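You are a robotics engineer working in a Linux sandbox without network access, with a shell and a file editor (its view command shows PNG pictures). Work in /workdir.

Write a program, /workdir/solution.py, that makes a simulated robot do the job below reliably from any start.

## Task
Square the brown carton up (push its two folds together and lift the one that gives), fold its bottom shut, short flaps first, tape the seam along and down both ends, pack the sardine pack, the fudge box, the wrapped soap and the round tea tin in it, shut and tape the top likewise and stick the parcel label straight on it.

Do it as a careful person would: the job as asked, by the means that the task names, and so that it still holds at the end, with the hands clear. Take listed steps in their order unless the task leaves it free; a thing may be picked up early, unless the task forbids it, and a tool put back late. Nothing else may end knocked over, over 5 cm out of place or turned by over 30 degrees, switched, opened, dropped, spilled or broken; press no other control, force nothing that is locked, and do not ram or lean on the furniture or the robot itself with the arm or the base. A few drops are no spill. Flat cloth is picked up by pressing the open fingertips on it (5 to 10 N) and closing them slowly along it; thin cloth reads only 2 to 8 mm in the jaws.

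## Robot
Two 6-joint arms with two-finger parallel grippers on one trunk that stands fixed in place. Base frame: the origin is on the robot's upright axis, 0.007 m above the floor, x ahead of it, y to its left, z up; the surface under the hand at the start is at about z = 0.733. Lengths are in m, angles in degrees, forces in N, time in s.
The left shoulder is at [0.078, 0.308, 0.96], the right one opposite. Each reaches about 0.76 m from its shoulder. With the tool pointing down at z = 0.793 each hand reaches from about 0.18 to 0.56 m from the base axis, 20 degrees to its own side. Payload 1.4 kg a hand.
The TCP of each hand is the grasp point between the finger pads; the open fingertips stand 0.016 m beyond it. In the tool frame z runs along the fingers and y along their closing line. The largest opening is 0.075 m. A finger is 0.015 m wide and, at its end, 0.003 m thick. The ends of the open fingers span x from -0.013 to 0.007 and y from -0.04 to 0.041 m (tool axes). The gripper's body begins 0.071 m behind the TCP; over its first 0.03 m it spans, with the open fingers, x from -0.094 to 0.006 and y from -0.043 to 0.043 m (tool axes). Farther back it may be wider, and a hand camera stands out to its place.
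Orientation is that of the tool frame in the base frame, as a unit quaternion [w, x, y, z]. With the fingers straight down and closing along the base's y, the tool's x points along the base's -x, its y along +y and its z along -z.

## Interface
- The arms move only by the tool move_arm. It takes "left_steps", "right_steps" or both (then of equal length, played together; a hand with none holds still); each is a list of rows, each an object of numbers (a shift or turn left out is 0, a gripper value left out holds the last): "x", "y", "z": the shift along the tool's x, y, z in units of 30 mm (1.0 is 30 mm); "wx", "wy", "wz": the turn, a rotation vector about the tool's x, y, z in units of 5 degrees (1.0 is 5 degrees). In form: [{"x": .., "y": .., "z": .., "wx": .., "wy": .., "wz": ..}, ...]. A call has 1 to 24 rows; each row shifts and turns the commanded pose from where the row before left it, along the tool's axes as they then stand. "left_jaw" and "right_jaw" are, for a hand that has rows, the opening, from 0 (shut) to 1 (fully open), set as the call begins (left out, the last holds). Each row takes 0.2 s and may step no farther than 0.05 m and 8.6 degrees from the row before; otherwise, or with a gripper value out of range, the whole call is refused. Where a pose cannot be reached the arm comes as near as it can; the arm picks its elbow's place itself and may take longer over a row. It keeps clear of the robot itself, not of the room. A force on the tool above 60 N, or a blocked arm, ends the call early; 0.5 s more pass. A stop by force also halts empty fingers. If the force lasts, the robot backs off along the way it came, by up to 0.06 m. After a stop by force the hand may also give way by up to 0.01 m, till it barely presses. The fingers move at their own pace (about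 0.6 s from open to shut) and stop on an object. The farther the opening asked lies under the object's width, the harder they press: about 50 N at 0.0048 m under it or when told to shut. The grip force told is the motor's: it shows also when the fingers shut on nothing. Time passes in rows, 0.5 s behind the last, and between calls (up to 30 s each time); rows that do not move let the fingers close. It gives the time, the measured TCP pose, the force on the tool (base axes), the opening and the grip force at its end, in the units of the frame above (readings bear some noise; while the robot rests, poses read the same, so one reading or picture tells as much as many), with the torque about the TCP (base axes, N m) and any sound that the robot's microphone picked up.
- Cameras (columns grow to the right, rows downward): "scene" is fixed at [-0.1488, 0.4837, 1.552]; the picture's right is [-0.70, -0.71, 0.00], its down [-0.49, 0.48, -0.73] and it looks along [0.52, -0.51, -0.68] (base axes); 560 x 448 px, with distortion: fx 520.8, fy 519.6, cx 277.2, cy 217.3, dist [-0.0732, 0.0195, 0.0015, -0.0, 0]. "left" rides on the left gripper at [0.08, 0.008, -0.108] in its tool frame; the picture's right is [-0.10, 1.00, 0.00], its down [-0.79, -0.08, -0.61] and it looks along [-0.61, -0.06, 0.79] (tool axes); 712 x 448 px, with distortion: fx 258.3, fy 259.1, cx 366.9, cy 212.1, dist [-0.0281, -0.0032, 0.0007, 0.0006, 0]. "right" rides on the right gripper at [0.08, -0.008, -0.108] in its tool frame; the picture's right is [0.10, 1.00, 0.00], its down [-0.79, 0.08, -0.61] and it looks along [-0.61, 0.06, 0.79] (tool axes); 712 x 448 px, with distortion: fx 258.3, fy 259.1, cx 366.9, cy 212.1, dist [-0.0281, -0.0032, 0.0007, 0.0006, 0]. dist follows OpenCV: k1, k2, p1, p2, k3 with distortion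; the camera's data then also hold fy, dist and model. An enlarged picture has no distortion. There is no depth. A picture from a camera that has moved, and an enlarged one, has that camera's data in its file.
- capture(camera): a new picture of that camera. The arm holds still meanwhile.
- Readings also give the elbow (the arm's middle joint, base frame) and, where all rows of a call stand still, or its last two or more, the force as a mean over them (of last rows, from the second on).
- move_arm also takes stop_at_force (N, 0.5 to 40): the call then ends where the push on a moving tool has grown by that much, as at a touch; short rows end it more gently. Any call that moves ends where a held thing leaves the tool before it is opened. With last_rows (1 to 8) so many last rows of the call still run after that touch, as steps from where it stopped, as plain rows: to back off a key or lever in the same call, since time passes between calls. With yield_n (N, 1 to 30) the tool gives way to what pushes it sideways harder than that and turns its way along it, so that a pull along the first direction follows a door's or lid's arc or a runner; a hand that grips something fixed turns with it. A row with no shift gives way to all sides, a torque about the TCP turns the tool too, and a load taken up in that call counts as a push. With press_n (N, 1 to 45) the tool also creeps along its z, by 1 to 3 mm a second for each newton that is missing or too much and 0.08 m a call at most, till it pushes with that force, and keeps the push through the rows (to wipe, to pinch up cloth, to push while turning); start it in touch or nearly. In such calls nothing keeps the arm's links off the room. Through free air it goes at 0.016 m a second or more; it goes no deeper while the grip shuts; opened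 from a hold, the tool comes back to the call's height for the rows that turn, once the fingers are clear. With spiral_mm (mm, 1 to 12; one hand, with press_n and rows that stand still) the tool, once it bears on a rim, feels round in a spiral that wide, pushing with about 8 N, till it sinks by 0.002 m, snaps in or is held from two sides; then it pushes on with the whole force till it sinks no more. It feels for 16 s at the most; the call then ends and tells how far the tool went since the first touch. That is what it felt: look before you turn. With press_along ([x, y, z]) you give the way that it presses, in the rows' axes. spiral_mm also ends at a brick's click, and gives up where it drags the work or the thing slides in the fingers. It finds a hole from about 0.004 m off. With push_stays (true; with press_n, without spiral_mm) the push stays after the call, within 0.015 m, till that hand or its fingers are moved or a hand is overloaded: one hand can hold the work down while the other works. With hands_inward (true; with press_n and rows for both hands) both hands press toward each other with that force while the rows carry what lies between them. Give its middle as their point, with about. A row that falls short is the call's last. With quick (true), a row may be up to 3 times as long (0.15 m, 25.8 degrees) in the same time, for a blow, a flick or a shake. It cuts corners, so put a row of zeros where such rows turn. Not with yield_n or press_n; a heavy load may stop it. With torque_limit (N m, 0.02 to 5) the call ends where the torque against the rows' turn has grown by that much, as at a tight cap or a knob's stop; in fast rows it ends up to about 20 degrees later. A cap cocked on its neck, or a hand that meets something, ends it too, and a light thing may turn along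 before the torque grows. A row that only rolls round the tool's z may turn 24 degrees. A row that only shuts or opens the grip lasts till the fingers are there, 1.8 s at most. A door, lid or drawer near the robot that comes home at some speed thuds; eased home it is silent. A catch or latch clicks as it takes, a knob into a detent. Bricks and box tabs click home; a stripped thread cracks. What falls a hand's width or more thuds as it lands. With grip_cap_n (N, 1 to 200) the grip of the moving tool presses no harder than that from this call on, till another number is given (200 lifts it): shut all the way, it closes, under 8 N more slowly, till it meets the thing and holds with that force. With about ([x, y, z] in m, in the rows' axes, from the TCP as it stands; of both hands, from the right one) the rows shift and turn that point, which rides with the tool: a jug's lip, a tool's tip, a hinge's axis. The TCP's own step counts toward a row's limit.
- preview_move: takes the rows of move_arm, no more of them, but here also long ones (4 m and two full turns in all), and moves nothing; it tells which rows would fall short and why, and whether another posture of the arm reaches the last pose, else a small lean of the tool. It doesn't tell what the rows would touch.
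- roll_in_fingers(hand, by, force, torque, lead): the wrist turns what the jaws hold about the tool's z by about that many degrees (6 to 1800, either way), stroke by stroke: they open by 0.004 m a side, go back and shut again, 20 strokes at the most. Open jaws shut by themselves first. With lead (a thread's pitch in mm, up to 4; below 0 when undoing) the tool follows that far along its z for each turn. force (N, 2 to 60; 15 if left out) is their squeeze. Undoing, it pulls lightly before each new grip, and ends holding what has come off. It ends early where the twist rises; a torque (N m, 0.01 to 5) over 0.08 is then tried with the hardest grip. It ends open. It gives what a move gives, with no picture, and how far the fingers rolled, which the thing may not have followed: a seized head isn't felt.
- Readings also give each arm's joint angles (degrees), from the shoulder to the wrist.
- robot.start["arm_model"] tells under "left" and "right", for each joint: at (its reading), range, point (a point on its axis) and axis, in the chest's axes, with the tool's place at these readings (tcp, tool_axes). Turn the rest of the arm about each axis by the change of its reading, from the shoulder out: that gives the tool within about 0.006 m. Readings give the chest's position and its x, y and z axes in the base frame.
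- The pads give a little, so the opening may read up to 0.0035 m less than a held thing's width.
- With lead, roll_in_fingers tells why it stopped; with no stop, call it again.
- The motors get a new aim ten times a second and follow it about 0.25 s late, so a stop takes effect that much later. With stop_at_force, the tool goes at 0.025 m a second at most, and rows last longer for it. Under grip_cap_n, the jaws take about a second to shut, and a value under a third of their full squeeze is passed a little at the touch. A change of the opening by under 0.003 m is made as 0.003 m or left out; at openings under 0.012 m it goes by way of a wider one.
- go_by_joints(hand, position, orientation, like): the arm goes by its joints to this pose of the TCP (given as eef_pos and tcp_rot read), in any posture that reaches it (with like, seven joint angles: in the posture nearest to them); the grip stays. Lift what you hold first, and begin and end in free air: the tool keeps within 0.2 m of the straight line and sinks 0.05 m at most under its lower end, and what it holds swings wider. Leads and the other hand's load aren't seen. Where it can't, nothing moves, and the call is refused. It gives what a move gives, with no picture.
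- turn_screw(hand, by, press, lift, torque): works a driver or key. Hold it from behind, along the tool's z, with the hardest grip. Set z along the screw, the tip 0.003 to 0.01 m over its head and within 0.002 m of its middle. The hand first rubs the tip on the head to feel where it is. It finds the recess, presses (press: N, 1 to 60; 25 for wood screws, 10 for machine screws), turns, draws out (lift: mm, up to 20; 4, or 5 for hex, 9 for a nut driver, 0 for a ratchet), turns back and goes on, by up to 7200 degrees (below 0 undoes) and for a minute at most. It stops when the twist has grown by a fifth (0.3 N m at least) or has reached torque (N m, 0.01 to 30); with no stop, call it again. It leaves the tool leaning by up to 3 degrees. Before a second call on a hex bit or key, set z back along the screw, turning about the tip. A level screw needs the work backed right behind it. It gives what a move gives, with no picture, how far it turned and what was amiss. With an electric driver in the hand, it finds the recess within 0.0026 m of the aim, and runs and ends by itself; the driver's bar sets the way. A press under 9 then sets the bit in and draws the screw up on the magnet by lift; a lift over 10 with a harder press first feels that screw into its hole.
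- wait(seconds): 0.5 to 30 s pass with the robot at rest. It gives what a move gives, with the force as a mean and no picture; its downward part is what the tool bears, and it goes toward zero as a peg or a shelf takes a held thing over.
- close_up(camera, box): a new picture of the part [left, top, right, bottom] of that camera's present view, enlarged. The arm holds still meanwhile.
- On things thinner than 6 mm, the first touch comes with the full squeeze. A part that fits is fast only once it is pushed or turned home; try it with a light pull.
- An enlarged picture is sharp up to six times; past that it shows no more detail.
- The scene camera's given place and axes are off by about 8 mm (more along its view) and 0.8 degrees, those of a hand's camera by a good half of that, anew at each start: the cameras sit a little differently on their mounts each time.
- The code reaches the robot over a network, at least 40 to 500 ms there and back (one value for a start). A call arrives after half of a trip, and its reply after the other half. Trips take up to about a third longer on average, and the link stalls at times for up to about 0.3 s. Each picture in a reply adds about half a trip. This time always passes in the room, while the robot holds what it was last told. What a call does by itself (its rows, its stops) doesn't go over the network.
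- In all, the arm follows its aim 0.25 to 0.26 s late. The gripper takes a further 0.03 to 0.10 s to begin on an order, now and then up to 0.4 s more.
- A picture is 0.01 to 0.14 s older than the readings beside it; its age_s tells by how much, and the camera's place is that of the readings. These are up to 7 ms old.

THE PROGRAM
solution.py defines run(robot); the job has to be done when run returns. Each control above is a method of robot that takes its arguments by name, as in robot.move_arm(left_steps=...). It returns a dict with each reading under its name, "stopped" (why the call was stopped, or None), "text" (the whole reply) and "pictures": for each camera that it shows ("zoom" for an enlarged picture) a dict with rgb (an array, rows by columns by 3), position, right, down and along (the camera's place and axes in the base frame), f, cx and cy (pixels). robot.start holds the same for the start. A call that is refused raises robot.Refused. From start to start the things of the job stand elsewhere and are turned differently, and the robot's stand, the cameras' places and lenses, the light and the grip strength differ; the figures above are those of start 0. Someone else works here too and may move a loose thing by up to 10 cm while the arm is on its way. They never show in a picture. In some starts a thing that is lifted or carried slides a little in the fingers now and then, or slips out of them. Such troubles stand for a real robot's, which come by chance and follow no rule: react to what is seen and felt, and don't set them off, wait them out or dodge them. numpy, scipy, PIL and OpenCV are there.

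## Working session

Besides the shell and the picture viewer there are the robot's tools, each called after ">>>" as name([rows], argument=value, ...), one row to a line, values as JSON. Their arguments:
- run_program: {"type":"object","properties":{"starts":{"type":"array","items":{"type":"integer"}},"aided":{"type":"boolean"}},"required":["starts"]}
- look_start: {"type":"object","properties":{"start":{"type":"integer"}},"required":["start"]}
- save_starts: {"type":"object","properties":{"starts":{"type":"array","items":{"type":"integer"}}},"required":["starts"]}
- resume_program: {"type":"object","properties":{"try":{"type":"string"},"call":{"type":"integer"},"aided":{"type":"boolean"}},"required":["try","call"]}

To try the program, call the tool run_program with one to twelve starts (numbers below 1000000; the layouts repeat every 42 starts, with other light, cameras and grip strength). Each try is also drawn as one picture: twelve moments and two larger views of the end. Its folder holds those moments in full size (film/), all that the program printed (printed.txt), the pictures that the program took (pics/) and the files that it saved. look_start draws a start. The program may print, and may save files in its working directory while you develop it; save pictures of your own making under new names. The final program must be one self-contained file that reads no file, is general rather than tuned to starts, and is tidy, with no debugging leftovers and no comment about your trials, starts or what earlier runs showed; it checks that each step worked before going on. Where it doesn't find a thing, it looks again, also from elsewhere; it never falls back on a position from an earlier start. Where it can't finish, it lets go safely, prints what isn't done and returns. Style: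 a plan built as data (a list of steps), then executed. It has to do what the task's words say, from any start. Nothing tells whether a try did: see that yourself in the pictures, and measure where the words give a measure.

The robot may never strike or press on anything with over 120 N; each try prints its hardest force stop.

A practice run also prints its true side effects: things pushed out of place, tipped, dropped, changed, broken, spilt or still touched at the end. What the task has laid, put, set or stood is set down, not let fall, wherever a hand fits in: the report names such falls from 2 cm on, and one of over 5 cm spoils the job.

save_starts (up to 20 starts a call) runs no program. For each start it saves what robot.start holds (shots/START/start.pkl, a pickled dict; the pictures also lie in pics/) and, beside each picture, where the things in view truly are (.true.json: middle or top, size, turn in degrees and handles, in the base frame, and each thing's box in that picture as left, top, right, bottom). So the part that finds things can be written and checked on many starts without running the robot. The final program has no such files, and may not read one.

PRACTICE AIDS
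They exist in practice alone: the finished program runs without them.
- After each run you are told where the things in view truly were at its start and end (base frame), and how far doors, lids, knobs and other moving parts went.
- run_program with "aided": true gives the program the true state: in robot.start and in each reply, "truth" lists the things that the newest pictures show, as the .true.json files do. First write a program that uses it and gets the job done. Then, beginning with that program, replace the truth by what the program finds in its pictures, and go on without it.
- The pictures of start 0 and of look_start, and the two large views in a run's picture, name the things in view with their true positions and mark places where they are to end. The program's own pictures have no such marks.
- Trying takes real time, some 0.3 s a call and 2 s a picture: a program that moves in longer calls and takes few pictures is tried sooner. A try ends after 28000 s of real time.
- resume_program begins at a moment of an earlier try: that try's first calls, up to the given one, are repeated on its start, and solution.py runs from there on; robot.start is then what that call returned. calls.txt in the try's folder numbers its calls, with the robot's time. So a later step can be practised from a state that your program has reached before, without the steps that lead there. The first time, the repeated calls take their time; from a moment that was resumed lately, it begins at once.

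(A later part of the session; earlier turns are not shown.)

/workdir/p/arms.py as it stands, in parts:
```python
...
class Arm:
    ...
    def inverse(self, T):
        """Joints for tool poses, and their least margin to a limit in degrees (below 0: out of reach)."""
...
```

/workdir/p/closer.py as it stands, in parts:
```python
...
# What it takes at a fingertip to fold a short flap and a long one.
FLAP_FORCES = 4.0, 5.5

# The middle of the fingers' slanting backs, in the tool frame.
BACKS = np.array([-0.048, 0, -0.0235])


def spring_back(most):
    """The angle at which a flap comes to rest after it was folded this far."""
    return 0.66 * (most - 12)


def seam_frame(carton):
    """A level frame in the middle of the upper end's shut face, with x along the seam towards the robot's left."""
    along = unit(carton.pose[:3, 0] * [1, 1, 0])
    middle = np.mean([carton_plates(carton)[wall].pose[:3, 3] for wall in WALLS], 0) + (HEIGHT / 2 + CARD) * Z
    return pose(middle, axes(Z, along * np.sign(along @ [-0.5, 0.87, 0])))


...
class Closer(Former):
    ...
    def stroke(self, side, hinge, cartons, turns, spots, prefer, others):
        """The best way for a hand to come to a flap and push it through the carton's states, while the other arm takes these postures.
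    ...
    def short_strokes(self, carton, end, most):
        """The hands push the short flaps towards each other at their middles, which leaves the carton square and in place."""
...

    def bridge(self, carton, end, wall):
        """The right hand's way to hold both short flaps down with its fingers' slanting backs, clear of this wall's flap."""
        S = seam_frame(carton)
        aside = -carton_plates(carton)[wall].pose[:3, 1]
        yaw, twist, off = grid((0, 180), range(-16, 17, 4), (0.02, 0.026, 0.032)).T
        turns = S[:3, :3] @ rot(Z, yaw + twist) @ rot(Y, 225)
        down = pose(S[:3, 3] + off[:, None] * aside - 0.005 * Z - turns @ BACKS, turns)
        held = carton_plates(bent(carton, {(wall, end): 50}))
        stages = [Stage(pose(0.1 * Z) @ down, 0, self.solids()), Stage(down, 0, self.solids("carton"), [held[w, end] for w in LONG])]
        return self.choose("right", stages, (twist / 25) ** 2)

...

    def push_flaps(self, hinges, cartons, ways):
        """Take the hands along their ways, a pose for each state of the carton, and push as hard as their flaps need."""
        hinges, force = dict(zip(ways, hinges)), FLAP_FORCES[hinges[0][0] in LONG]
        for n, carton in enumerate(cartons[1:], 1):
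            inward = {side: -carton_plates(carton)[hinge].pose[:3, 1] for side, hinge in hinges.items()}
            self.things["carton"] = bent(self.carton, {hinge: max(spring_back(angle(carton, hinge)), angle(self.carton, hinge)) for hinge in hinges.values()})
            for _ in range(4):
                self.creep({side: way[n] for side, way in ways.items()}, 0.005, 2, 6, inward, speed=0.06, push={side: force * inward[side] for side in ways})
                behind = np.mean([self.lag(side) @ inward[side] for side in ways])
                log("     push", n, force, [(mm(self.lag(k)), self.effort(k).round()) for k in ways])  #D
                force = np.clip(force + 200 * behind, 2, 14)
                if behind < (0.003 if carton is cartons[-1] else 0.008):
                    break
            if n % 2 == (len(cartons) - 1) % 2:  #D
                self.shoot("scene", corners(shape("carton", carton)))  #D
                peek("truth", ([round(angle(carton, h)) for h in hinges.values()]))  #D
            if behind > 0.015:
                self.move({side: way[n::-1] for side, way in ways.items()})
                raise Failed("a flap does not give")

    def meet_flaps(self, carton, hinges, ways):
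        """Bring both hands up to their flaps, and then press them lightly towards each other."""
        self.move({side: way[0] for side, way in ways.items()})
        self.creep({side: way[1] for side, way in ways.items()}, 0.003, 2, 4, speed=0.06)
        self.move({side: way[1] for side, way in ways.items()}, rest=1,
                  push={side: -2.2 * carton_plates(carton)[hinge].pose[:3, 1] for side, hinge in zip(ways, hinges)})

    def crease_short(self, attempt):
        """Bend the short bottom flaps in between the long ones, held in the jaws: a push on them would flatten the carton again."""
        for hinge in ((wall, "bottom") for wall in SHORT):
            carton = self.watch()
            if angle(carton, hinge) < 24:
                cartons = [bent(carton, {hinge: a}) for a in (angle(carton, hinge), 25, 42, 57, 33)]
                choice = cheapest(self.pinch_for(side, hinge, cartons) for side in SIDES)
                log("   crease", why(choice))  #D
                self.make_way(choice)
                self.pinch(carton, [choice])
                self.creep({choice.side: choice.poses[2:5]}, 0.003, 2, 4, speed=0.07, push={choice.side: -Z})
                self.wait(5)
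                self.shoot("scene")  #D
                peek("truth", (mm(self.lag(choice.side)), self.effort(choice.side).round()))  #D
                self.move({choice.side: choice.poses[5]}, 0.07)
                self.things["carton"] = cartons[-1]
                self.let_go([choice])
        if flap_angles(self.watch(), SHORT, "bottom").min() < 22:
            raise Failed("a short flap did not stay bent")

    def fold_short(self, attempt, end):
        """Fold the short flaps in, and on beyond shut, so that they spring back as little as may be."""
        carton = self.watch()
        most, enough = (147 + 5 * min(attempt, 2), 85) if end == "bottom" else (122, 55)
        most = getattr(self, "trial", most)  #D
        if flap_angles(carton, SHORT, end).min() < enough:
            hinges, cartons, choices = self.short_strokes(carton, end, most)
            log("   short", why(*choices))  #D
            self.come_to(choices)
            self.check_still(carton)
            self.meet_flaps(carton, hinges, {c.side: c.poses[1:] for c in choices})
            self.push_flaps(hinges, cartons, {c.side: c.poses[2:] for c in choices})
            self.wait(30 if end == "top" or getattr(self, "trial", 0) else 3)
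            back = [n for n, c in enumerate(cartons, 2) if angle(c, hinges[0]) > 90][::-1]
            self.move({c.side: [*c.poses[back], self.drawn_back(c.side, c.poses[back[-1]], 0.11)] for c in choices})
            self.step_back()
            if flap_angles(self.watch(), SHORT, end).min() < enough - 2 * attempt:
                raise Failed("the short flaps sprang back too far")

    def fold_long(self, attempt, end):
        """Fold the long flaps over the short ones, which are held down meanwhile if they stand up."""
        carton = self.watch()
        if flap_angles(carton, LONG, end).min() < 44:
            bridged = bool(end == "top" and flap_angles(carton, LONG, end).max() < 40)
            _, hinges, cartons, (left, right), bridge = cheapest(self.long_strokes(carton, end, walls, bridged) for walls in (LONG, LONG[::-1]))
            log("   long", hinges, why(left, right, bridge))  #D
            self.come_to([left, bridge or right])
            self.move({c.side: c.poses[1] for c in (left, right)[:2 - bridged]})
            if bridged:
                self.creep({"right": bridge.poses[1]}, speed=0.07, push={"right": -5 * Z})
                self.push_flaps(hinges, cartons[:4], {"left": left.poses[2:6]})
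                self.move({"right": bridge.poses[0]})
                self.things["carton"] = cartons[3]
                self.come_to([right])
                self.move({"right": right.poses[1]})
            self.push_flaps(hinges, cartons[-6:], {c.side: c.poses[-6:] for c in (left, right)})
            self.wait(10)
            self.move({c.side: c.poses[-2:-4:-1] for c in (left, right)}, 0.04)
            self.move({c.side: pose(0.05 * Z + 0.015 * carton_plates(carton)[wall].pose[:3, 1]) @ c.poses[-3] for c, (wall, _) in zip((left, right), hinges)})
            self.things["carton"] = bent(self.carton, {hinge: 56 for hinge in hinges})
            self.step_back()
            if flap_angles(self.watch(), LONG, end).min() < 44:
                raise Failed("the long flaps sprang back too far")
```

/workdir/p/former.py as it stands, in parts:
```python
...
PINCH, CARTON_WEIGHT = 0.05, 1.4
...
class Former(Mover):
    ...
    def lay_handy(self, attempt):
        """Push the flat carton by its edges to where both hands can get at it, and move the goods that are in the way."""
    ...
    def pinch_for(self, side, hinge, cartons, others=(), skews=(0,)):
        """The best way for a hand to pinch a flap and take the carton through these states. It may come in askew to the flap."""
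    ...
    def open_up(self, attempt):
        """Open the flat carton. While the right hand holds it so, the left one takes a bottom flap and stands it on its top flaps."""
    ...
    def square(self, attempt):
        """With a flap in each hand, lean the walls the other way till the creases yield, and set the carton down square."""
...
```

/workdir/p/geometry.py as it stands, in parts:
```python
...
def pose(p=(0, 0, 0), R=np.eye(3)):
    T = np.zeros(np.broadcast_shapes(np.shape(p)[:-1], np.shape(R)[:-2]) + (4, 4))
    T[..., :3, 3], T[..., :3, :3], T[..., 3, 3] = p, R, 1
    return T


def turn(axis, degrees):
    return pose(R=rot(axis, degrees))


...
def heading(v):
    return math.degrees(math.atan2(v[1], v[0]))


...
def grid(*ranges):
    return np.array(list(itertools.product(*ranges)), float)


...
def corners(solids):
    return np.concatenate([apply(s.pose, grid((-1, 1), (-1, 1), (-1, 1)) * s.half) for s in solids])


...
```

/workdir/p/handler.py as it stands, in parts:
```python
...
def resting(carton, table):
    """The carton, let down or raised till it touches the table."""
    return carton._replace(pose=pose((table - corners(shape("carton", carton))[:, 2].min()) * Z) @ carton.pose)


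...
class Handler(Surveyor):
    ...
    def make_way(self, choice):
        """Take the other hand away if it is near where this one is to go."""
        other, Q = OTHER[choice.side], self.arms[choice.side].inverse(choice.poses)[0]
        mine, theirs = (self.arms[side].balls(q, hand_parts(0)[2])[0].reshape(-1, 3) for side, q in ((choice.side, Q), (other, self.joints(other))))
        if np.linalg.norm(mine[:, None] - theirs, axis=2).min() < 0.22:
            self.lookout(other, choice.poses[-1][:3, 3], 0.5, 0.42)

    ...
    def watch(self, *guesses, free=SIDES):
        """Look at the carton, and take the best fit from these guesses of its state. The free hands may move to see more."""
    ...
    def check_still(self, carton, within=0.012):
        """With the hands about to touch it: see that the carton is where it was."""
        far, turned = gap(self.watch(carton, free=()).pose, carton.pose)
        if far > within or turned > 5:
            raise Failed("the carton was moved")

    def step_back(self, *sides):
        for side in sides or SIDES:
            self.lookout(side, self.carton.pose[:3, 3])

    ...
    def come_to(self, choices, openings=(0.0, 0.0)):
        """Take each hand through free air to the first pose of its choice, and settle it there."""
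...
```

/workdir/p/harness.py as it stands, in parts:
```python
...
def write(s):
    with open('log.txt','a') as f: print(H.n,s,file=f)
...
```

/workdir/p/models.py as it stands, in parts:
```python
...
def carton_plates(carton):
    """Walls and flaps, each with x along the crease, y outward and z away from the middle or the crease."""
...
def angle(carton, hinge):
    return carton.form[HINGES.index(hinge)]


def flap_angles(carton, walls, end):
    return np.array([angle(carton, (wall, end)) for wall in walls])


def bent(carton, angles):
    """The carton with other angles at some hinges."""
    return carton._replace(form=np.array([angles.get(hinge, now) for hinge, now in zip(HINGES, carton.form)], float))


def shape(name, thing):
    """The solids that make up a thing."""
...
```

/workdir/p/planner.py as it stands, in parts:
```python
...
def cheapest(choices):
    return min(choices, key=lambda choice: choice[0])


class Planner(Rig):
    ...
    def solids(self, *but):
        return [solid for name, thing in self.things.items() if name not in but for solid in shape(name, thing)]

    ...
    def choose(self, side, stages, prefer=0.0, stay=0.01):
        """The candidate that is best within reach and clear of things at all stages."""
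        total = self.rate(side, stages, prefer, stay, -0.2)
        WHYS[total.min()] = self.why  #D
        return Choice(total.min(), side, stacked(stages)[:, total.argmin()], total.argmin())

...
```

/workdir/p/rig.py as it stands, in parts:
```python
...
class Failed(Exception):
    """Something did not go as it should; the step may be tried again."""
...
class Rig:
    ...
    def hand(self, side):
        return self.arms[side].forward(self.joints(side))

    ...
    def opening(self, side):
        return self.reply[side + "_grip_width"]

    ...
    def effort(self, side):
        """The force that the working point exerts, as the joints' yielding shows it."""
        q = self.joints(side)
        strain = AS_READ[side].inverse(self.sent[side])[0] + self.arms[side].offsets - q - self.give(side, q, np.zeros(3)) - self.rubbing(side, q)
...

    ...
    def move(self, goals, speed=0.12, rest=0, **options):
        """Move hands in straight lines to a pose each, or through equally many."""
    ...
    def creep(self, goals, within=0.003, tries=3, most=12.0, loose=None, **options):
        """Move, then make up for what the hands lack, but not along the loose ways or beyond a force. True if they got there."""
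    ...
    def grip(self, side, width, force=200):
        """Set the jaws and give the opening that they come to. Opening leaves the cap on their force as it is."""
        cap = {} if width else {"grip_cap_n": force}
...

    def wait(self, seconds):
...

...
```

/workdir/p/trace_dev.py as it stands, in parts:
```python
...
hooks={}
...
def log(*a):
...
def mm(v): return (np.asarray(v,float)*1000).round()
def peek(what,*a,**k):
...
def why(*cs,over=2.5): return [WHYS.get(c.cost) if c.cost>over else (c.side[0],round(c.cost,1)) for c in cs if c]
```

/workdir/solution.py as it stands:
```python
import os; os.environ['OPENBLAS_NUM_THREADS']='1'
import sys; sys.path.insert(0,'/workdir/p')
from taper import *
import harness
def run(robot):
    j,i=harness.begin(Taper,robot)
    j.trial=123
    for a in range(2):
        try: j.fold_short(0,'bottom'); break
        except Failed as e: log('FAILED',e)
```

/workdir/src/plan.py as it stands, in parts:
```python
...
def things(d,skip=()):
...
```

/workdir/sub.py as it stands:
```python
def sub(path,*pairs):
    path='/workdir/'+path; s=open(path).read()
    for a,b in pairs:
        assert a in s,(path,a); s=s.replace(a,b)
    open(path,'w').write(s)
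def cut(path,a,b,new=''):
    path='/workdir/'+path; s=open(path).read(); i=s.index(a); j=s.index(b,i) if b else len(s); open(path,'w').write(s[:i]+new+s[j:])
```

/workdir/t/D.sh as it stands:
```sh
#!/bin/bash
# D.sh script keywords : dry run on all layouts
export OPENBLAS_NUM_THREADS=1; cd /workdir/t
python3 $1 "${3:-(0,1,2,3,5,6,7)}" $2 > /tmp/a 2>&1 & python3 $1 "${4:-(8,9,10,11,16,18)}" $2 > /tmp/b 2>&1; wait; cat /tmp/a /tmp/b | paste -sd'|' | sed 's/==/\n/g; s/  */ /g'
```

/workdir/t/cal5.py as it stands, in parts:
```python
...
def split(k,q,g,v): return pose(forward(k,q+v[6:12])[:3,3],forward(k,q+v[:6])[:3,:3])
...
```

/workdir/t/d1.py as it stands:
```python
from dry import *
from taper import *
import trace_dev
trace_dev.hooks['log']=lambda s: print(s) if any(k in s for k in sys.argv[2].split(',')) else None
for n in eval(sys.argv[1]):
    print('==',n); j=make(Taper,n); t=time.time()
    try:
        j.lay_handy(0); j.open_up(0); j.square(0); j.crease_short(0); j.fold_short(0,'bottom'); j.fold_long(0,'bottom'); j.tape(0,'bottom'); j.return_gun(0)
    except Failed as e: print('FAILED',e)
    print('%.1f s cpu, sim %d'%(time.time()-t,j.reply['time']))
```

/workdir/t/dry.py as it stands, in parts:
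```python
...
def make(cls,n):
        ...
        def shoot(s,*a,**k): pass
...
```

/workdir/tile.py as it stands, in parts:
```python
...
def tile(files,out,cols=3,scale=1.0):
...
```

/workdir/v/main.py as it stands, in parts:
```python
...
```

```bash
cd /workdir; python3 - <<'E'
from sub import *
cut('p/closer.py','    def bridge(','    def push_flaps(','''    def bridge(self, carton, hinge, others):
        """The right hand's way to hold both short flaps down with its fingers' slanting backs, while the left one bends a long flap."""
        S = seam_frame(carton)
        aside = -carton_plates(carton)[hinge[0]].pose[:3, 1]
        yaw, twist, off = grid((0, 180), range(-16, 17, 4), (0.02, 0.026, 0.032, 0.038)).T
        turns = S[:3, :3] @ rot(Z, yaw + twist) @ rot(Y, 225)
        down = pose(S[:3, 3] + off[:, None] * aside - 0.006 * Z - turns @ BACKS, turns)
        held = carton_plates(bent(carton, {hinge: HALF_SHUT}))
        stages = [Stage(P, 0, self.solids("carton"), [held[wall, hinge[1]] for wall in LONG], other=q) for q in others for P in (pose(0.1 * Z) @ down, down)]
        return self.choose("right", stages, (twist / 25) ** 2)

    def long_stroke(self, side, carton, hinge, others):
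        """The states of the carton while a hand folds a long flap, and the hand's way. It leans to its own side."""
        cartons, along = [bent(carton, {hinge: a}) for a in np.linspace(angle(carton, hinge), 91, 7)], seam_frame(carton)[:3, 0]
        turns, off = np.tile(ANY_TURN, (3, 1, 1)), np.repeat([-0.015, 0.01, 0.035], len(ANY_TURN))
        spots = np.outer(off * SIGN[side] * np.sign(carton_plates(carton)[hinge].pose[:3, 0] @ along), X) + (0.066 - FLAP / 2) * Z
        prefer = 8 * np.maximum(0, 0.45 + SIGN[side] * turns[:, :, 2] @ along) ** 2 + (np.maximum(0, off - 0.01) / 0.03) ** 2
        return cartons, self.stroke(side, hinge, cartons, turns, spots, prefer, others)

    def long_plan(self, carton, hinges):
        """The left hand holds the first long flap, the right one folds the second, and then the left one folds its own.

        As long as neither lies over the short flaps, the left hand takes its flap in the jaws and bends it over them."""
        carton = bent(carton, {(wall, hinges[0][1]): 90 for wall in SHORT})
        held, start, others = carton, [], [None] * 7
        if max(angle(carton, hinge) for hinge in hinges) < 20:
            cartons = [bent(carton, {hinges[0]: a}) for a in (angle(carton, hinges[0]), 25, HALF_SHUT, spring_back(HALF_SHUT))]
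            below = self.arms["right"].inverse(self.bridge(carton, hinges[0], [None]).poses[1])[0]
            pinch = self.pinch_for("left", hinges[0], cartons, [below] * 5)
            Q = self.arms["left"].inverse(pinch.poses)[0]
            held, carton, start, others = cartons[2], cartons[3], [pinch, self.bridge(carton, hinges[0], Q[[1, 3]])], Q[[3] * 6 + [5]]
        right = self.long_stroke("right", held, hinges[1], others)
        left = self.long_stroke("left", bent(carton, {hinges[1]: 90}), hinges[0], [self.arms["right"].inverse(right[1].poses[-1])[0]] * 7)
        behind = max(0, angle(carton, hinges[0]) - angle(carton, hinges[1])) * (not start)
        return sum(choice.cost for choice in [left[1], right[1], *start]) + behind / 5, hinges, start, left, right

''')
s=open('p/closer.py').read()
s=s[:s.index('    def fold_long(')]+'''    def bend_over(self, carton, hinge, pinch, bridge):
        """Hold the short flaps down with the right hand, and bend a long flap over them in the left one's jaws, which stay on it."""
        self.make_way(pinch)
        self.pinch(carton, [pinch])
        self.come_to([bridge])
        self.creep({"right": bridge.poses[1]}, 0.003, 3, 5, speed=0.07, push={"right": -3 * Z})
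        self.shoot("scene", corners(shape("carton", carton)))  #D
        peek("truth", ("bridge", mm(self.lag("right")), self.effort("right").round()))  #D
        self.creep({"left": pinch.poses[2:4]}, 0.004, 3, 5, speed=0.05, push={"left": -5 * Z})
        self.shoot("scene", corners(shape("carton", carton)))  #D
        peek("truth", ("bent", mm(self.opening("left")), mm(self.lag("left")), self.effort("left").round()))  #D
        self.move({"right": bridge.poses[0]})
        self.things["carton"] = bent(carton, {hinge: HALF_SHUT, **{(wall, hinge[1]): 88 for wall in SHORT}})

    def fold_long(self, attempt, end):
        """Fold the long flaps over the short ones, one after the other; the hand that is not folding keeps the carton in place."""
        carton = self.watch()
        if flap_angles(carton, LONG, end).min() > AJAR:
            return
        _, hinges, start, (last, left), (first, right) = cheapest(self.long_plan(carton, [(wall, end) for wall in walls]) for walls in (LONG, LONG[::-1]))
        log("   long", hinges, why(*start, right, left))  #D
        across = carton_plates(carton)[hinges[1][0]].pose[:3, 1]
        if start:
            self.bend_over(carton, hinges[0], *start)
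            self.come_to([right])
            self.check_still(self.carton)
            self.meet_flaps(carton, hinges[1:], {"right": right.poses[1:]})
            self.move({"left": start[0].poses[3]}, push={"left": 3 * across - 4 * Z})
        else:
            self.come_to([left, right])
            self.meet_flaps(carton, hinges, {c.side: c.poses[1:] for c in (left, right)})
        self.push_flaps(hinges[1:], first, {"right": right.poses[2:]})
        self.move({"right": right.poses[-1]}, rest=2, push={"right": -ANCHOR * Z})
        self.things["carton"] = last[0]
        if start:
            self.move({"left": start[0].poses[4]}, 0.07)
            self.grip("left", PINCH)
            self.move({"left": start[0].poses[5]})
            self.come_to([left])
            self.meet_flaps(last[0], hinges[:1], {"left": left.poses[1:]})
        self.push_flaps(hinges[:1], last, {"left": left.poses[2:]})
        self.wait(3)
        self.move({c.side: c.poses[-2:-5:-1] for c in (left, right)}, 0.04)
        self.move({c.side: pose(0.05 * Z - 0.015 * SIGN[c.side] * across) @ c.poses[-4] for c in (left, right)})
        self.things["carton"] = bent(self.carton, dict.fromkeys(hinges, 50))
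        self.step_back()
        if flap_angles(self.watch(), LONG, end).min() < AJAR:
            raise Failed("the long flaps sprang back too far")
'''
open('p/closer.py','w').write(s)
sub('p/closer.py',('''FLAP_FORCES = 4.0, 5.5
''','''FLAP_FORCES = 4.0, 5.5

# A long flap keeps the short ones down when it is half shut. Two that are no more than ajar can be pressed shut with one open hand.
HALF_SHUT, AJAR = 50, 40

# The push that keeps the carton from sliding.
ANCHOR = 18
'''),('''            self.wait(30 if end == "top" or getattr(self, "trial", 0) else 3)
''','''            self.wait(2)
'''),('''        most = getattr(self, "trial", most)  #D
''',''),('''        most, enough = (147 + 5 * min(attempt, 2), 85) if end == "bottom" else (122, 55)
        if flap_angles(carton, SHORT, end).min() < enough:
            hinges, cartons, choices = self.short_strokes(carton, end, most)
''','''        if flap_angles(carton, SHORT, end).min() < 62:
            hinges, cartons, choices = self.short_strokes(carton, end, 132 if end == "bottom" else 116)
'''),("< enough - 2 * attempt:","< 60 - 3 * attempt:"),("                self.wait(5)\n","                self.wait(2)\n"))
E
cp v/main.py solution.py; time t/D.sh d1.py long,short
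```

```text
 0| short ((l 0.3) (r 0.4))| long ((back bottom) (front bottom)) ((left 17.5 margin 43 lack [0.9 1.6 2 2 2 0] q [-41 22 -9 19 -19 12]) (right 5.44 margin 7 lack [0 0.9 1 0.9] q [-0 15 3 81 44 76]) (r 0.3) (l 0.4))|FAILED the left hand lacks reach or room|5.8 s cpu, sim 271|
 1| short ((l 0.3) (r 0.8))| long ((back bottom) (front bottom)) ((left 18.1 margin 34 lack [0.9 1.6 2.1 2 2.1 0] q [-40 26 -16 23 -21 13]) (right 5.88 margin 3 lack [0 0.9 1 0.9] q [-0 20 -5 85 44 76]) (r 0.2) (l 0.4))|FAILED the left hand lacks reach or room|5.6 s cpu, sim 306|
 2| short ((l 0.4) (r 0.8))| long ((front bottom) (back bottom)) ((left 15.5 margin 52 lack [1.4 1.2 1.5 1.9 1.5 0] q [-67 7 17 -4 2 -1]) (right 13.3 margin 18 lack [0.1 1.3 0.4 1.8] q [31 12 6 65 -45 -100]) (r 1.2) (l 0.6))|FAILED the left hand lacks reach or room|6.5 s cpu, sim 291|
 3| short ((l 0.2) (r 0.5))| long ((front bottom) (back bottom)) ((left 14.2 margin 50 lack [1.3 1.2 1.7 1.8 1.7 0] q [-68 1 23 -4 4 -1]) (right 7.2 margin 7 lack [0 1.2 0 1.2] q [3 19 -4 81 45 80]) (r 1.1) (l 0.6))|FAILED the left hand lacks reach or room|11.6 s cpu, sim 404|
 5| short ((l 1) (r 0.6))| long ((back bottom) (front bottom)) ((left 18.4 margin 46 lack [1 1.6 2.1 2 2.1 0] q [-36 24 -7 5 -26 10]) (right 11.8 margin 6 lack [0.1 1.1 0.5 1.6] q [26 9 8 57 -43 -112]) (r 0.2) (l 0.5))|FAILED the left hand lacks reach or room|8.8 s cpu, sim 327|
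 6| short ((l 0.4) (r 0.9))| long ((front bottom) (back bottom)) ((left 15.5 margin 49 lack [1.4 1.2 1.5 1.9 1.5 0] q [-62 5 18 -3 -2 1]) (right 13.4 margin 18 lack [0.1 1.3 0.4 1.8] q [32 18 -4 70 -45 -99]) (r 1.8) (l 0.6))|FAILED the left hand lacks reach or room|6.0 s cpu, sim 258|
 7| short ((l 0.7) (r 0.6))| long ((back bottom) (front bottom)) ((left 18.1 margin 50 lack [1 1.6 2 2 2 0] q [-39 18 4 -1 -20 7]) (right 11.5 margin 7 lack [0.1 1.2 0.5 1.6] q [27 5 15 56 -43 -111]) (r 0.3) (l 0.3))|FAILED the left hand lacks reach or room|10.3 s cpu, sim 357|
 8| short ((l 0.3) (r 0.9))| long ((front bottom) (back bottom)) ((left 15.5 margin 52 lack [1.4 1.3 1.5 1.9 1.5 0] q [-68 4 18 -2 7 -3]) (right 13.2 margin 16 lack [0.1 1.3 0.4 1.8] q [34 12 3 66 -44 -102]) (r 1.6) (l 0.4))|FAILED the left hand lacks reach or room|8.2 s cpu, sim 280|
 9| short ((l 0.3) (r 0.7))| long ((back bottom) (front bottom)) ((left 18.1 margin 35 lack [0.9 1.6 2.1 2 2.1 0] q [-40 26 -16 23 -21 13]) (right 5.81 margin 4 lack [0 0.9 1 0.9] q [-0 20 -4 84 44 76]) (r 0.2) (l 0.4))|FAILED the left hand lacks reach or room|7.1 s cpu, sim 231|
 10| short ((l 0.3) (r 0.7))| long ((back bottom) (front bottom)) ((left 18.1 margin 35 lack [0.9 1.6 2.1 2 2.1 0] q [-40 26 -16 23 -21 13]) (right 5.81 margin 4 lack [0 0.9 1 0.9] q [-0 20 -4 84 44 76]) (r 0.2) (l 0.4))|FAILED the left hand lacks reach or room|6.8 s cpu, sim 288|
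 11| short ((l 0.5) (r 0.5))| long ((back bottom) (front bottom)) ((left 17.9 margin 25 lack [1 1.6 2.1 2.1 2.1 0] q [-37 33 -25 27 -26 17]) (right 5.11 margin 8 lack [0 0.9 1 0.9] q [-0 22 -5 80 45 82]) (r 0.1) (l 0.3))|FAILED the left hand lacks reach or room|6.2 s cpu, sim 229|
 16| short ((l 0.3) (r 0.7))| long ((back bottom) (front bottom)) ((left 18.1 margin 36 lack [0.9 1.6 2.1 2 2.1 0] q [-40 25 -15 22 -21 13]) (right 5.63 margin 5 lack [0 0.9 1 0.9] q [-0 20 -3 83 44 76]) (r 0.2) (l 0.4))|FAILED the left hand lacks reach or room|8.6 s cpu, sim 309|
 18| short ((l 0.4) (r 0.9))| long ((front bottom) (back bottom)) ((left 15.5 margin 49 lack [1.4 1.2 1.5 1.9 1.5 0] q [-62 5 18 -2 -2 1]) (right 13.4 margin 18 lack [0.1 1.3 0.4 1.8] q [32 18 -4 70 -45 -99]) (r 1.9) (l 0.6))|FAILED the left hand lacks reach or room|8.6 s cpu, sim 332
real	0m56.448s
user	1m39.846s
sys	0m0.716s
```

```bash
cd /workdir; cat p/arms.py
```

```text
from geometry import *

# ---------------------------------------------------------------- the robot's build

SIDES = ("left", "right")
SIGN = {"left": 1.0, "right": -1.0}
OTHER = {"left": "right", "right": "left"}

# Joint vectors are in radians: base yaw, three pitches, wrist yaw, roll; all right-handed,
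# and zero with the upper arm upright and the rest pointing ahead.
UPPER, FORE, FORE_UP, WRIST, HAND, HAND_SIDE = 0.264, 0.245, 0.06, 0.074, 0.1663, 0.044
LINKS = pose([[0, 0, 0], [0.02, 0, 0], [0, 0, UPPER], [FORE, 0, FORE_UP], [WRIST, 0, 0], [0, 0, 0]])
JOINT_AXES = (2, 1, 1, 1, 2, 0)
TOOL = pose([HAND, 0, -HAND_SIDE], np.column_stack([-Z, Y, X]))
SHOULDER = {side: np.array([0.06, 0.3 * SIGN[side], 0.96]) for side in SIDES}
LOW = {"left": np.radians([-173, -88, -88, -88, -88, -118]), "right": np.radians([-148, -88, -88, -88, -88, -118])}
HIGH = {"left": np.radians([148, 118, 85, 88, 88, 118]), "right": np.radians([173, 118, 85, 88, 88, 118])}
STIFFNESS = np.array([80.0, 80, 80, 10, 10, 10])
FRICTION = np.radians([0.4, 1.0, 1.0, 1.2, 1.2, 1.2])
MOUNT = {side: pose([0.08, 0.008 * s, -0.108], axes([-0.61, -0.06 * s, 0.79], [-0.1 * s, 1, 0])) for side, s in SIGN.items()}
TRUE_AT = np.radians([0, 10, 16, 64, 0, 0])
TIP = np.array([-0.003, 0.0, 0.016])
ARM_BALLS = {1: np.array([(0, 0, 0.13, 0.042), (0, 0, 0.2, 0.042)]),
             2: np.array([(0, 0, 0, 0.055), (0.06, 0, 0.06, 0.045), (0.12, 0, 0.06, 0.038), (0.18, 0, 0.06, 0.038)]),
             3: np.array([(0, 0, 0, 0.045), (0.03, 0, 0.05, 0.035), (0.074, 0, 0.06, 0.037)])}
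TRUNK = [Solid(pose([0, 0, 0.5]), (0.16, 0.42, 0.355)), Solid(pose([-0.05, 0, 1.2]), (0.05, 0.1, 0.4))]


def hand_parts(opening):
    """Balls (x, y, z, radius) in the tool frame that cover the two fingers, the body, the motor and the camera."""
    finger = []
    for s in (0.0, 0.2, 0.45, 0.7, 0.95):
        r = 0.0015 + 0.011 * s
        finger += [(x, opening / 2 + r, 0.0145 - 0.078 * s, r) for x in np.linspace(0.005 - r, r - 0.010 - 0.078 * s, 2 + (s > 0.5))]
    return [np.array(finger), np.array(finger) * [1, -1, 1, 1],
            grid((-0.008, -0.044, -0.080), (-0.029, 0.029), [-0.085], [0.016]),
            grid([-0.044], [0], (-0.12, -0.15, -0.175), [0.032]),
            np.array([(0.01, 0, -0.124, 0.008), (0.045, 0, -0.122, 0.008), (0.088, 0, -0.118, 0.018)])]


def carry(T, balls):
    """Centres of balls that ride on one pose or many."""
    return balls[:, :3] @ np.swapaxes(T[..., :3, :3], -1, -2) + T[..., None, :3, 3]


class Arm:
    """An arm's geometry. Its trim holds the offsets of its joints, and nudges of its camera and of its stand.

    The stand is placed so that the offsets leave the TCP where it is read in the posture TRUE_AT.
    Joint vectors, poses and trims may be single or come in arrays."""

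    def __init__(self, side, trim=np.zeros(18)):
        self.side, self.offsets, self.mount = side, trim[..., :6], MOUNT[side] @ nudge(trim[..., 6:12])
        self.stand = pose(SHOULDER[side])
        read, bare = (self.forward(q)[..., :3, 3] for q in (TRUE_AT, TRUE_AT + self.offsets))
        self.stand = pose(read) @ nudge(trim[..., 12:]) @ pose(-bare) @ self.stand

    def frames(self, q):
        """Frames of the six links and of the tool."""
        q = np.asarray(q)
        T, frames, cos, sin = self.stand, [], np.cos(q), np.sin(q)
        for n, k in enumerate(JOINT_AXES):
            M = LINKS[n] + np.zeros(q.shape[:-1] + (1, 1))
            i, j = (k + 1) % 3, (k + 2) % 3
            M[..., i, i], M[..., j, j], M[..., j, i], M[..., i, j] = cos[..., n], cos[..., n], sin[..., n], -sin[..., n]
            T = T @ M
            frames.append(T)
        return frames + [T @ TOOL]

    def forward(self, q):
        return self.frames(q)[-1]

    def jacobian(self, q, point):
        """How a point of the tool shifts with each joint."""
        frames = self.frames(q)
        w = np.stack([F[..., :3, k] for F, k in zip(frames, JOINT_AXES)], -1)
        return np.cross(w, apply(frames[-1], point)[..., None] - np.stack([F[..., :3, 3] for F in frames[:6]], -1), axis=-2)

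    def inverse(self, T):
        """Joints for tool poses, and their least margin to a limit in degrees (below 0: out of reach)."""
        T = inv(self.stand) @ T
        x, y, z = (np.moveaxis(T[..., :3, k], -1, 0) for k in range(3))
        w = np.moveaxis(apply(T, [-HAND_SIDE, 0, -HAND]), -1, 0)
        q1 = np.arctan2(w[1], w[0])
        c, s = np.cos(q1), np.sin(q1)
        pitch = np.arctan2(-z[2], c * z[0] + s * z[1])
        q5 = np.arcsin(np.clip(c * z[1] - s * z[0], -1, 1))
        r = np.hypot(w[0], w[1]) - 0.02 - WRIST * np.cos(pitch)
        h = w[2] + WRIST * np.sin(pitch)
        fore, d = math.hypot(FORE, FORE_UP), np.hypot(r, h)
        bend = np.arccos(np.clip((d * d - UPPER ** 2 - fore ** 2) / (2 * UPPER * fore), -1, 1))
        q2 = np.arctan2(r, h) - np.arctan2(fore * np.sin(bend), UPPER + fore * np.cos(bend))
        q3 = bend - math.pi / 2 + math.atan2(FORE_UP, FORE)
        q4 = wrap(pitch - q2 - q3, 2 * math.pi)
        up = np.array([c * np.sin(pitch), s * np.sin(pitch), np.cos(pitch)])
        q = np.stack([q1, q2, q3, q4, q5, np.arctan2((up * y).sum(0), -(up * x).sum(0))], -1)
        low, high = self.limits()
        return q, np.minimum(np.degrees(np.minimum(q - low, high - q).min(-1)), 500 * (UPPER + fore - d))

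    def limits(self):
        return LOW[self.side] + np.maximum(self.offsets, 0), HIGH[self.side] + np.minimum(self.offsets, 0)

    def balls(self, q, hand):
        """Centres and radii of the balls that cover the arm, after those of its hand."""
        frames = self.frames(q)
        groups = [(frames[6], hand)] + [(frames[k], balls) for k, balls in ARM_BALLS.items()]
        return np.concatenate([carry(*group) for group in groups], -2), np.concatenate([balls[:, 3] for _, balls in groups])

    def lumps(self, q, opening, own_camera):
        """Convex groups of balls that hide things from a camera."""
        frames = self.frames(q)
        parts = hand_parts(opening)
        parts[:3] = [part * [1, 1, 1, 0] + np.c_[0 * r, 0.3 * r * np.sign(part[:, 1]), 0 * r, 1.3 * r] for part in parts[:3] for r in [part[:, 3]]]
        groups = [(frames[6], part) for part in parts[:4 if own_camera else 5]]
        groups += [(frames[0], np.array([(0, 0, -0.1, 0.05), (0.01, 0, 0, 0.055)])), (frames[2], ARM_BALLS[2]),
                   (frames[1], np.array([(0, 0, 0, 0.045), (0, 0, UPPER, 0.045)])), (frames[3], ARM_BALLS[3])]
        return [(carry(*group), group[1][:, 3] + (0.003 if own_camera else 0.01)) for group in groups]


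AS_READ = {side: Arm(side) for side in SIDES}
```

```bash
cd /workdir; python3 - <<'E'
from sub import *
sub('p/closer.py',('''        yaw, twist, off = grid((0, 180), range(-16, 17, 4), (0.02, 0.026, 0.032, 0.038)).T
        turns = S[:3, :3] @ rot(Z, yaw + twist) @ rot(Y, 225)
''','''        lean, twist, off = grid(range(-12, 13, 4), range(-20, 21, 4), (0.014, 0.02, 0.026, 0.032, 0.038)).T
        turns = S[:3, :3] @ rot(Z, twist) @ rot(X, lean) @ rot(Y, 225)
'''),("stages, (twist / 25) ** 2)","stages, (twist / 30) ** 2 + (lean / 25) ** 2)"))
E
time t/D.sh d1.py long
```

```text
 0| long ((front bottom) (back bottom)) ((left 13.7 margin 50 lack [1.3 1.5 1.8 1.7 1.8 0] q [-65 3 23 -6 1 -0]) (right 12.3 margin 10 lack [0.4 1.5 0.4 1.7] q [32 5 17 44 -41 -108]) (r 1.2) (l 0.3))|FAILED the left hand lacks reach or room|6.5 s cpu, sim 271|
 1| long ((front bottom) (back bottom)) ((left 15.5 margin 49 lack [1.3 1.4 1.6 1.9 1.6 0] q [-62 5 19 -4 -2 1]) (right 12.1 margin 8 lack [0.4 1.6 0.4 1.6] q [30 8 12 44 -40 -110]) (r 1.7) (l 0.6))|FAILED the left hand lacks reach or room|6.1 s cpu, sim 306|
 2| long ((front bottom) (back bottom)) ((left 15.5 margin 52 lack [1.3 1.4 1.6 1.9 1.6 0] q [-67 7 17 -4 2 -1]) (right 12.5 margin 6 lack [0.4 1.6 0.4 1.6] q [29 3 17 47 -41 -112]) (r 1.2) (l 0.6))|FAILED the left hand lacks reach or room|6.5 s cpu, sim 291|
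 3| long ((front bottom) (back bottom)) ((left 13.7 margin 50 lack [1.2 1.5 1.8 1.7 1.8 0] q [-68 1 23 -4 4 -1]) (right 12.2 margin 12 lack [0.3 1.4 0.3 1.7] q [34 3 18 47 -41 -106]) (r 1.1) (l 0.6))|FAILED the left hand lacks reach or room|11.7 s cpu, sim 404|
 5| long ((front bottom) (back bottom)) ((left 15.5 margin 48 lack [1.4 1.6 1.7 1.9 1.7 0] q [-59 13 9 -2 -5 2]) (right 12.7 margin 12 lack [0.5 1.6 0.4 1.7] q [26 16 1 54 -42 -106]) (r 2.3) (l 0.7))|FAILED the left hand lacks reach or room|9.0 s cpu, sim 327|
 6| long ((front bottom) (back bottom)) ((left 15.5 margin 49 lack [1.3 1.4 1.6 1.9 1.6 0] q [-62 5 18 -3 -2 1]) (right 12.1 margin 8 lack [0.4 1.6 0.4 1.6] q [30 8 11 46 -40 -110]) (r 1.8) (l 0.6))|FAILED the left hand lacks reach or room|5.3 s cpu, sim 258|
 7| long ((back bottom) (front bottom)) ((left 18.1 margin 50 lack [1 1.6 2 2 2 0] q [-39 18 4 -1 -20 7]) (right 9.75 margin 3 lack [0.1 1.1 0.4 1.4] q [26 -1 23 39 -38 -115]) (r 0.3) (l 0.3))|FAILED the left hand lacks reach or room|9.5 s cpu, sim 357|
 8| long ((front bottom) (back bottom)) ((left 15.5 margin 52 lack [1.4 1.5 1.6 1.9 1.6 0] q [-68 4 18 -2 7 -3]) (right 12.2 margin 11 lack [0.5 1.7 0.4 1.7] q [33 3 15 47 -41 -107]) (r 1.6) (l 0.4))|FAILED the left hand lacks reach or room|8.6 s cpu, sim 280|
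 9| long ((front bottom) (back bottom)) ((left 15.5 margin 49 lack [1.3 1.4 1.6 1.9 1.6 0] q [-62 5 19 -4 -2 1]) (right 12.1 margin 8 lack [0.4 1.6 0.4 1.6] q [30 8 12 44 -40 -110]) (r 1.7) (l 0.6))|FAILED the left hand lacks reach or room|7.3 s cpu, sim 231|
 10| long ((front bottom) (back bottom)) ((left 15.5 margin 49 lack [1.3 1.4 1.6 1.9 1.6 0] q [-62 5 19 -4 -2 1]) (right 12.1 margin 8 lack [0.4 1.6 0.4 1.6] q [30 8 12 44 -40 -110]) (r 1.7) (l 0.6))|FAILED the left hand lacks reach or room|7.2 s cpu, sim 288|
 11| long ((front bottom) (back bottom)) ((left 13.8 margin 42 lack [1.3 1.5 1.8 1.7 1.8 0] q [-57 7 19 -6 -10 4]) (right 12.4 margin 16 lack [0.1 1.1 0.3 1.7] q [29 20 -2 56 -43 -102]) (r 1.7) (l 0.6))|FAILED the left hand lacks reach or room|6.4 s cpu, sim 229|
 16| long ((front bottom) (back bottom)) ((left 15.5 margin 49 lack [1.3 1.4 1.6 1.9 1.6 0] q [-62 5 20 -5 -2 1]) (right 12.1 margin 8 lack [0.4 1.6 0.4 1.6] q [30 8 13 43 -40 -110]) (r 1.5) (l 0.6))|FAILED the left hand lacks reach or room|8.6 s cpu, sim 309|
 18| long ((front bottom) (back bottom)) ((left 15.5 margin 49 lack [1.3 1.4 1.6 1.9 1.6 0] q [-62 5 18 -2 -2 1]) (right 12.1 margin 8 lack [0.4 1.6 0.4 1.6] q [30 8 10 46 -40 -110]) (r 1.9) (l 0.6))|FAILED the left hand lacks reach or room|9.5 s cpu, sim 332
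real	0m56.082s
user	1m40.341s
sys	0m0.690s
```

```bash
cd /workdir; python3 - <<'E'
from sub import *
sub('p/closer.py',("rot(Z, twist) @ rot(X, lean) @ rot(Y, 225)","rot(Z, 180 + twist) @ rot(X, lean) @ rot(Y, 225)"))
E
cat > t/d2.py <<'E'
from dry import *
from taper import *
import trace_dev,os
trace_dev.hooks['log']=lambda s: print(s) if any(k in s for k in sys.argv[2].split(',')) else None
def squared(cls,n):
    j=make(cls,n); f=f'/tmp/sq{n}.pkl'
    if not os.path.exists(f):
        j.lay_handy(0); j.open_up(0); j.square(0); pickle.dump(j.things,open(f,'wb'))
    j.things=pickle.load(open(f,'rb')); j.step_back(); return j
if __name__=='__main__':
  for n in eval(sys.argv[1]):
    print('==',n); j=squared(Taper,n); t=time.time(); c=j.carton; print(mm(c.pose[:2,3]),round(heading(c.pose[:3,0])))
    for end in ('bottom','top'):
        j.things['carton']=bent(c,{(w,end):75 for w in SHORT})
        if end=='top': j.things['carton']=resting(bent(j.carton,{(w,'bottom'):90 for w in WALLS})._replace(pose=c.pose@turn(X,180)),j.table)
        try: j.fold_long(0,end)
        except Failed as e: print('FAILED',e); j.step_back()
E
time t/D.sh d2.py long
```

```text
 0|[ 390. -195.] 116| long ((back bottom) (front bottom)) ((l 2.1) (right 2.86 margin 11 lack [0 0.7 0.1 0.7] q [0 14 5 77 45 76]) (r 0.2) (l 0.5))| long ((front top) (back top)) ((l 2.1) (r 2.4) (r 0.2) (l 0.3))|
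 1|[ 410. -195.] 116| long ((back bottom) (front bottom)) ((l 2.1) (right 3.22 margin 8 lack [0 0.7 0.1 0.7] q [0 18 -3 80 45 76]) (r 0.2) (l 0.7))| long ((front top) (back top)) ((l 2.1) (r 2.5) (r 0.2) (l 0.3))|
 2|[ 390. -215.] 116| long ((back bottom) (front bottom)) ((l 2.1) (right 3.75 margin 10 lack [0 0.8 0.1 0.8] q [-3 12 5 78 45 77]) (r 0.4) (l 0.7))| long ((front top) (back top)) ((l 2.1) (right 3.04 margin 24 lack [0 0.8 0 0.8] q [-3 19 16 64 44 71]) (r 0.3) (l 0.3))|
 3|[ 370. -195.] 116| long ((back bottom) (front bottom)) ((l 2.1) (right 2.93 margin 10 lack [0 0.7 0.1 0.7] q [0 9 8 78 45 76]) (r 0.5) (l 0.5))| long ((front top) (back top)) ((l 2.1) (r 2.4) (r 0.3) (l 0.2))|
 5|[ 450. -215.] 116| long ((back bottom) (front bottom)) ((l 2.1) (right 4.41 margin 5 lack [0 0.8 0.1 0.8] q [-3 26 -14 83 45 77]) (r 0.2) (l 0.8))| long ((front top) (back top)) ((l 2.1) (right 2.99 margin 18 lack [0 0.8 0 0.8] q [-3 31 -2 70 44 72]) (r 0.2) (l 0.3))|
 6|[ 410. -195.] 116| long ((back bottom) (front bottom)) ((l 2.1) (right 3.4 margin 6 lack [0 0.7 0.1 0.7] q [0 18 -4 82 45 76]) (r 0.2) (l 0.7))| long ((front top) (back top)) ((l 2.1) (r 2.5) (r 0.2) (l 0.3))|
 7|[ 430. -215.] 120| long ((back bottom) (front bottom)) ((l 2.1) (right 4.59 margin 4 lack [0 0.8 0.1 0.8] q [-3 24 -9 84 44 72]) (r 0.3) (l 0.4))| long ((front top) (back top)) ((l 2.1) (right 3.26 margin 21 lack [0 0.8 0 0.8] q [-3 27 5 67 44 72]) (r 0.2) (l 0.3))|
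 8|[ 390. -195.] 120| long ((back bottom) (front bottom)) ((l 2.1) (right 4.17 margin 7 lack [0 0.8 0.1 0.8] q [0 14 1 81 45 76]) (r 0.4) (l 0.5))| long ((front top) (back top)) ((l 2.1) (right 3.2 margin 21 lack [0 0.8 0 0.8] q [0 20 13 67 44 71]) (r 0.3) (l 0.3))|
 9|[ 410. -195.] 116| long ((back bottom) (front bottom)) ((l 2.1) (right 3.17 margin 8 lack [0 0.7 0.1 0.7] q [0 18 -2 80 45 76]) (r 0.2) (l 0.7))| long ((front top) (back top)) ((l 2.1) (r 2.5) (r 0.2) (l 0.3))|
 10|[ 410. -195.] 116| long ((back bottom) (front bottom)) ((l 2.1) (right 3.17 margin 8 lack [0 0.7 0.1 0.7] q [0 18 -2 80 45 76]) (r 0.2) (l 0.7))| long ((front top) (back top)) ((l 2.1) (r 2.5) (r 0.2) (l 0.3))|
 11|[ 430. -195.] 112| long ((back bottom) (front bottom)) ((l 2.1) (right 2.62 margin 13 lack [0 0.7 0.1 0.7] q [0 20 -3 75 45 82]) (r 0.1) (l 0.6))| long ((front top) (back top)) ((l 2.1) (r 2.4) (r 0.1) (l 0.2))|
 16|[ 410. -195.] 116| long ((back bottom) (front bottom)) ((l 2.1) (right 3.04 margin 9 lack [0 0.7 0.1 0.7] q [0 18 -1 79 45 76]) (r 0.2) (l 0.7))| long ((front top) (back top)) ((l 2.1) (r 2.5) (r 0.2) (l 0.3))|
 18|[ 410. -195.] 116| long ((back bottom) (front bottom)) ((l 2.1) (right 3.43 margin 6 lack [0 0.7 0.1 0.7] q [0 18 -4 82 45 76]) (r 0.2) (l 0.7))| long ((front top) (back top)) ((l 2.1) (r 2.5) (r 0.2) (l 0.3))
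real	1m2.302s
user	1m49.100s
sys	0m0.570s
```

>>> resume_program(try="062_start3", call=243, aided=true)

```text
start 3: the program ran to its end; ended at 492 s after 81 calls; force stops 0; side effects: gift fudge broken; gift carton back bottom is still touched; picture: runs/065_start3/film.png
truly, at the start (base frame, m): brown carton middle [0.308, -0.283, 0.743], turned -82.0 degrees; sardine pack middle [0.36, 0.131, 0.754], turned 136.0 degrees; brown carton inside top [0.264, -0.289, 0.83], turned -82.0 degrees; fudge box middle [0.373, -0.08, 0.759], turned -121.0 degrees; wrapped soap middle [0.287, -0.016, 0.755], turned 72.0 degrees; round tea tin middle [0.508, 0.089, 0.76], turned -80.0 degrees; parcel label middle [0.537, -0.078, 0.816], turned -112.0 degrees; brown carton left bottom flap middle [0.214, -0.26, 0.75], turned to 0.0 degrees (shut 90.0, open 0.0); brown carton front bottom flap middle [0.215, -0.295, 0.743], turned to 0.0 degrees (shut 90.0, open 0.0); brown carton left wall middle [0.303, -0.248, 0.75], turned to 2.0 degrees (shut 90.0, open 0.0); brown carton back bottom flap middle [0.238, -0.464, 0.753], turned to 0.0 degrees (shut 90.0, open 0.0); brown carton left top flap middle [0.392, -0.236, 0.75], turned to 0.0 degrees (shut 90.0, open 0.0); brown carton back wall middle [0.331, -0.451, 0.753], turned to 178.0 degrees (shut 90.0, open 0.0); brown carton front top flap middle [0.401, -0.27, 0.743], turned to 0.0 degrees (shut 90.0, open 0.0); brown carton right bottom flap middle [0.247, -0.498, 0.746], turned to -0.0 degrees (shut 90.0, open 0.0); brown carton right wall middle [0.336, -0.486, 0.746], turned to 2.0 degrees (shut 90.0, open 0.0)
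truly, at the end (base frame, m): brown carton middle [0.311, -0.241, 0.878], turned -61.0 degrees; sardine pack middle [0.36, 0.131, 0.754], turned 136.0 degrees; fudge box middle [0.348, 0.049, 0.759], turned -44.0 degrees; wrapped soap middle [0.277, -0.002, 0.755], turned 135.0 degrees; brown carton front bottom flap middle [0.312, -0.241, 0.971], turned to 1.5 degrees (shut 90.0, open 0.0); brown carton left bottom flap middle [0.348, -0.133, 0.927], turned to 85.8 degrees (shut 90.0, open 0.0); brown carton back bottom flap middle [0.436, -0.178, 0.956], turned to 50.3 degrees (shut 90.0, open 0.0); brown carton left wall middle [0.329, -0.095, 0.878], turned to 88.0 degrees (shut 90.0, open 0.0); brown carton back wall middle [0.465, -0.161, 0.878], turned to 92.0 degrees (shut 90.0, open 0.0); brown carton right bottom flap middle [0.428, -0.269, 0.925], turned to 88.8 degrees (shut 90.0, open 0.0); brown carton left top flap middle [0.329, -0.096, 0.788], turned to 1.3 degrees (shut 90.0, open 0.0); brown carton right wall middle [0.448, -0.308, 0.878], turned to 88.0 degrees (shut 90.0, open 0.0); brown carton front top flap middle [0.312, -0.241, 0.784], turned to 1.3 degrees (shut 90.0, open 0.0); brown carton right top flap middle [0.447, -0.308, 0.788], turned to -0.0 degrees (shut 90.0, open 0.0); label feeder middle [0.561, -0.087, 0.779], turned -112.0 degrees; carton leaflet middle [0.693, -0.417, 0.874], turned -94.0 degrees
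truly, parts that move: brown carton left bottom flap turns from 90 (shut) to 0 (open) degrees: 0 at the start, 0 to 136.5 on the way, 85.8 at the end; brown carton front bottom flap turns from 90 (shut) to 0 (open) degrees: 0 at the start, -3.2 to 7.3 on the way, 1.5 at the end; brown carton left wall turns from 90 (shut) to 0 (open) degrees: 2 at the start, 2 to 88.2 on the way, 88 at the end; brown carton back bottom flap turns from 90 (shut) to 0 (open) degrees: 0 at the start, -2.7 to 51.3 on the way, 50.3 at the end; brown carton left top flap turns from 90 (shut) to 0 (open) degrees: 0 at the start, 0 to 1.4 on the way, 1.3 at the end; brown carton back wall turns from 90 (shut) to 0 (open) degrees: 178 at the start, 91.8 to 178 on the way, 92 at the end; brown carton front top flap turns from 90 (shut) to 0 (open) degrees: 0 at the start, -2 to 1.3 on the way, 1.3 at the end; brown carton right bottom flap turns from 90 (shut) to 0 (open) degrees: -0 at the start, -0 to 129.2 on the way, 88.8 at the end
```

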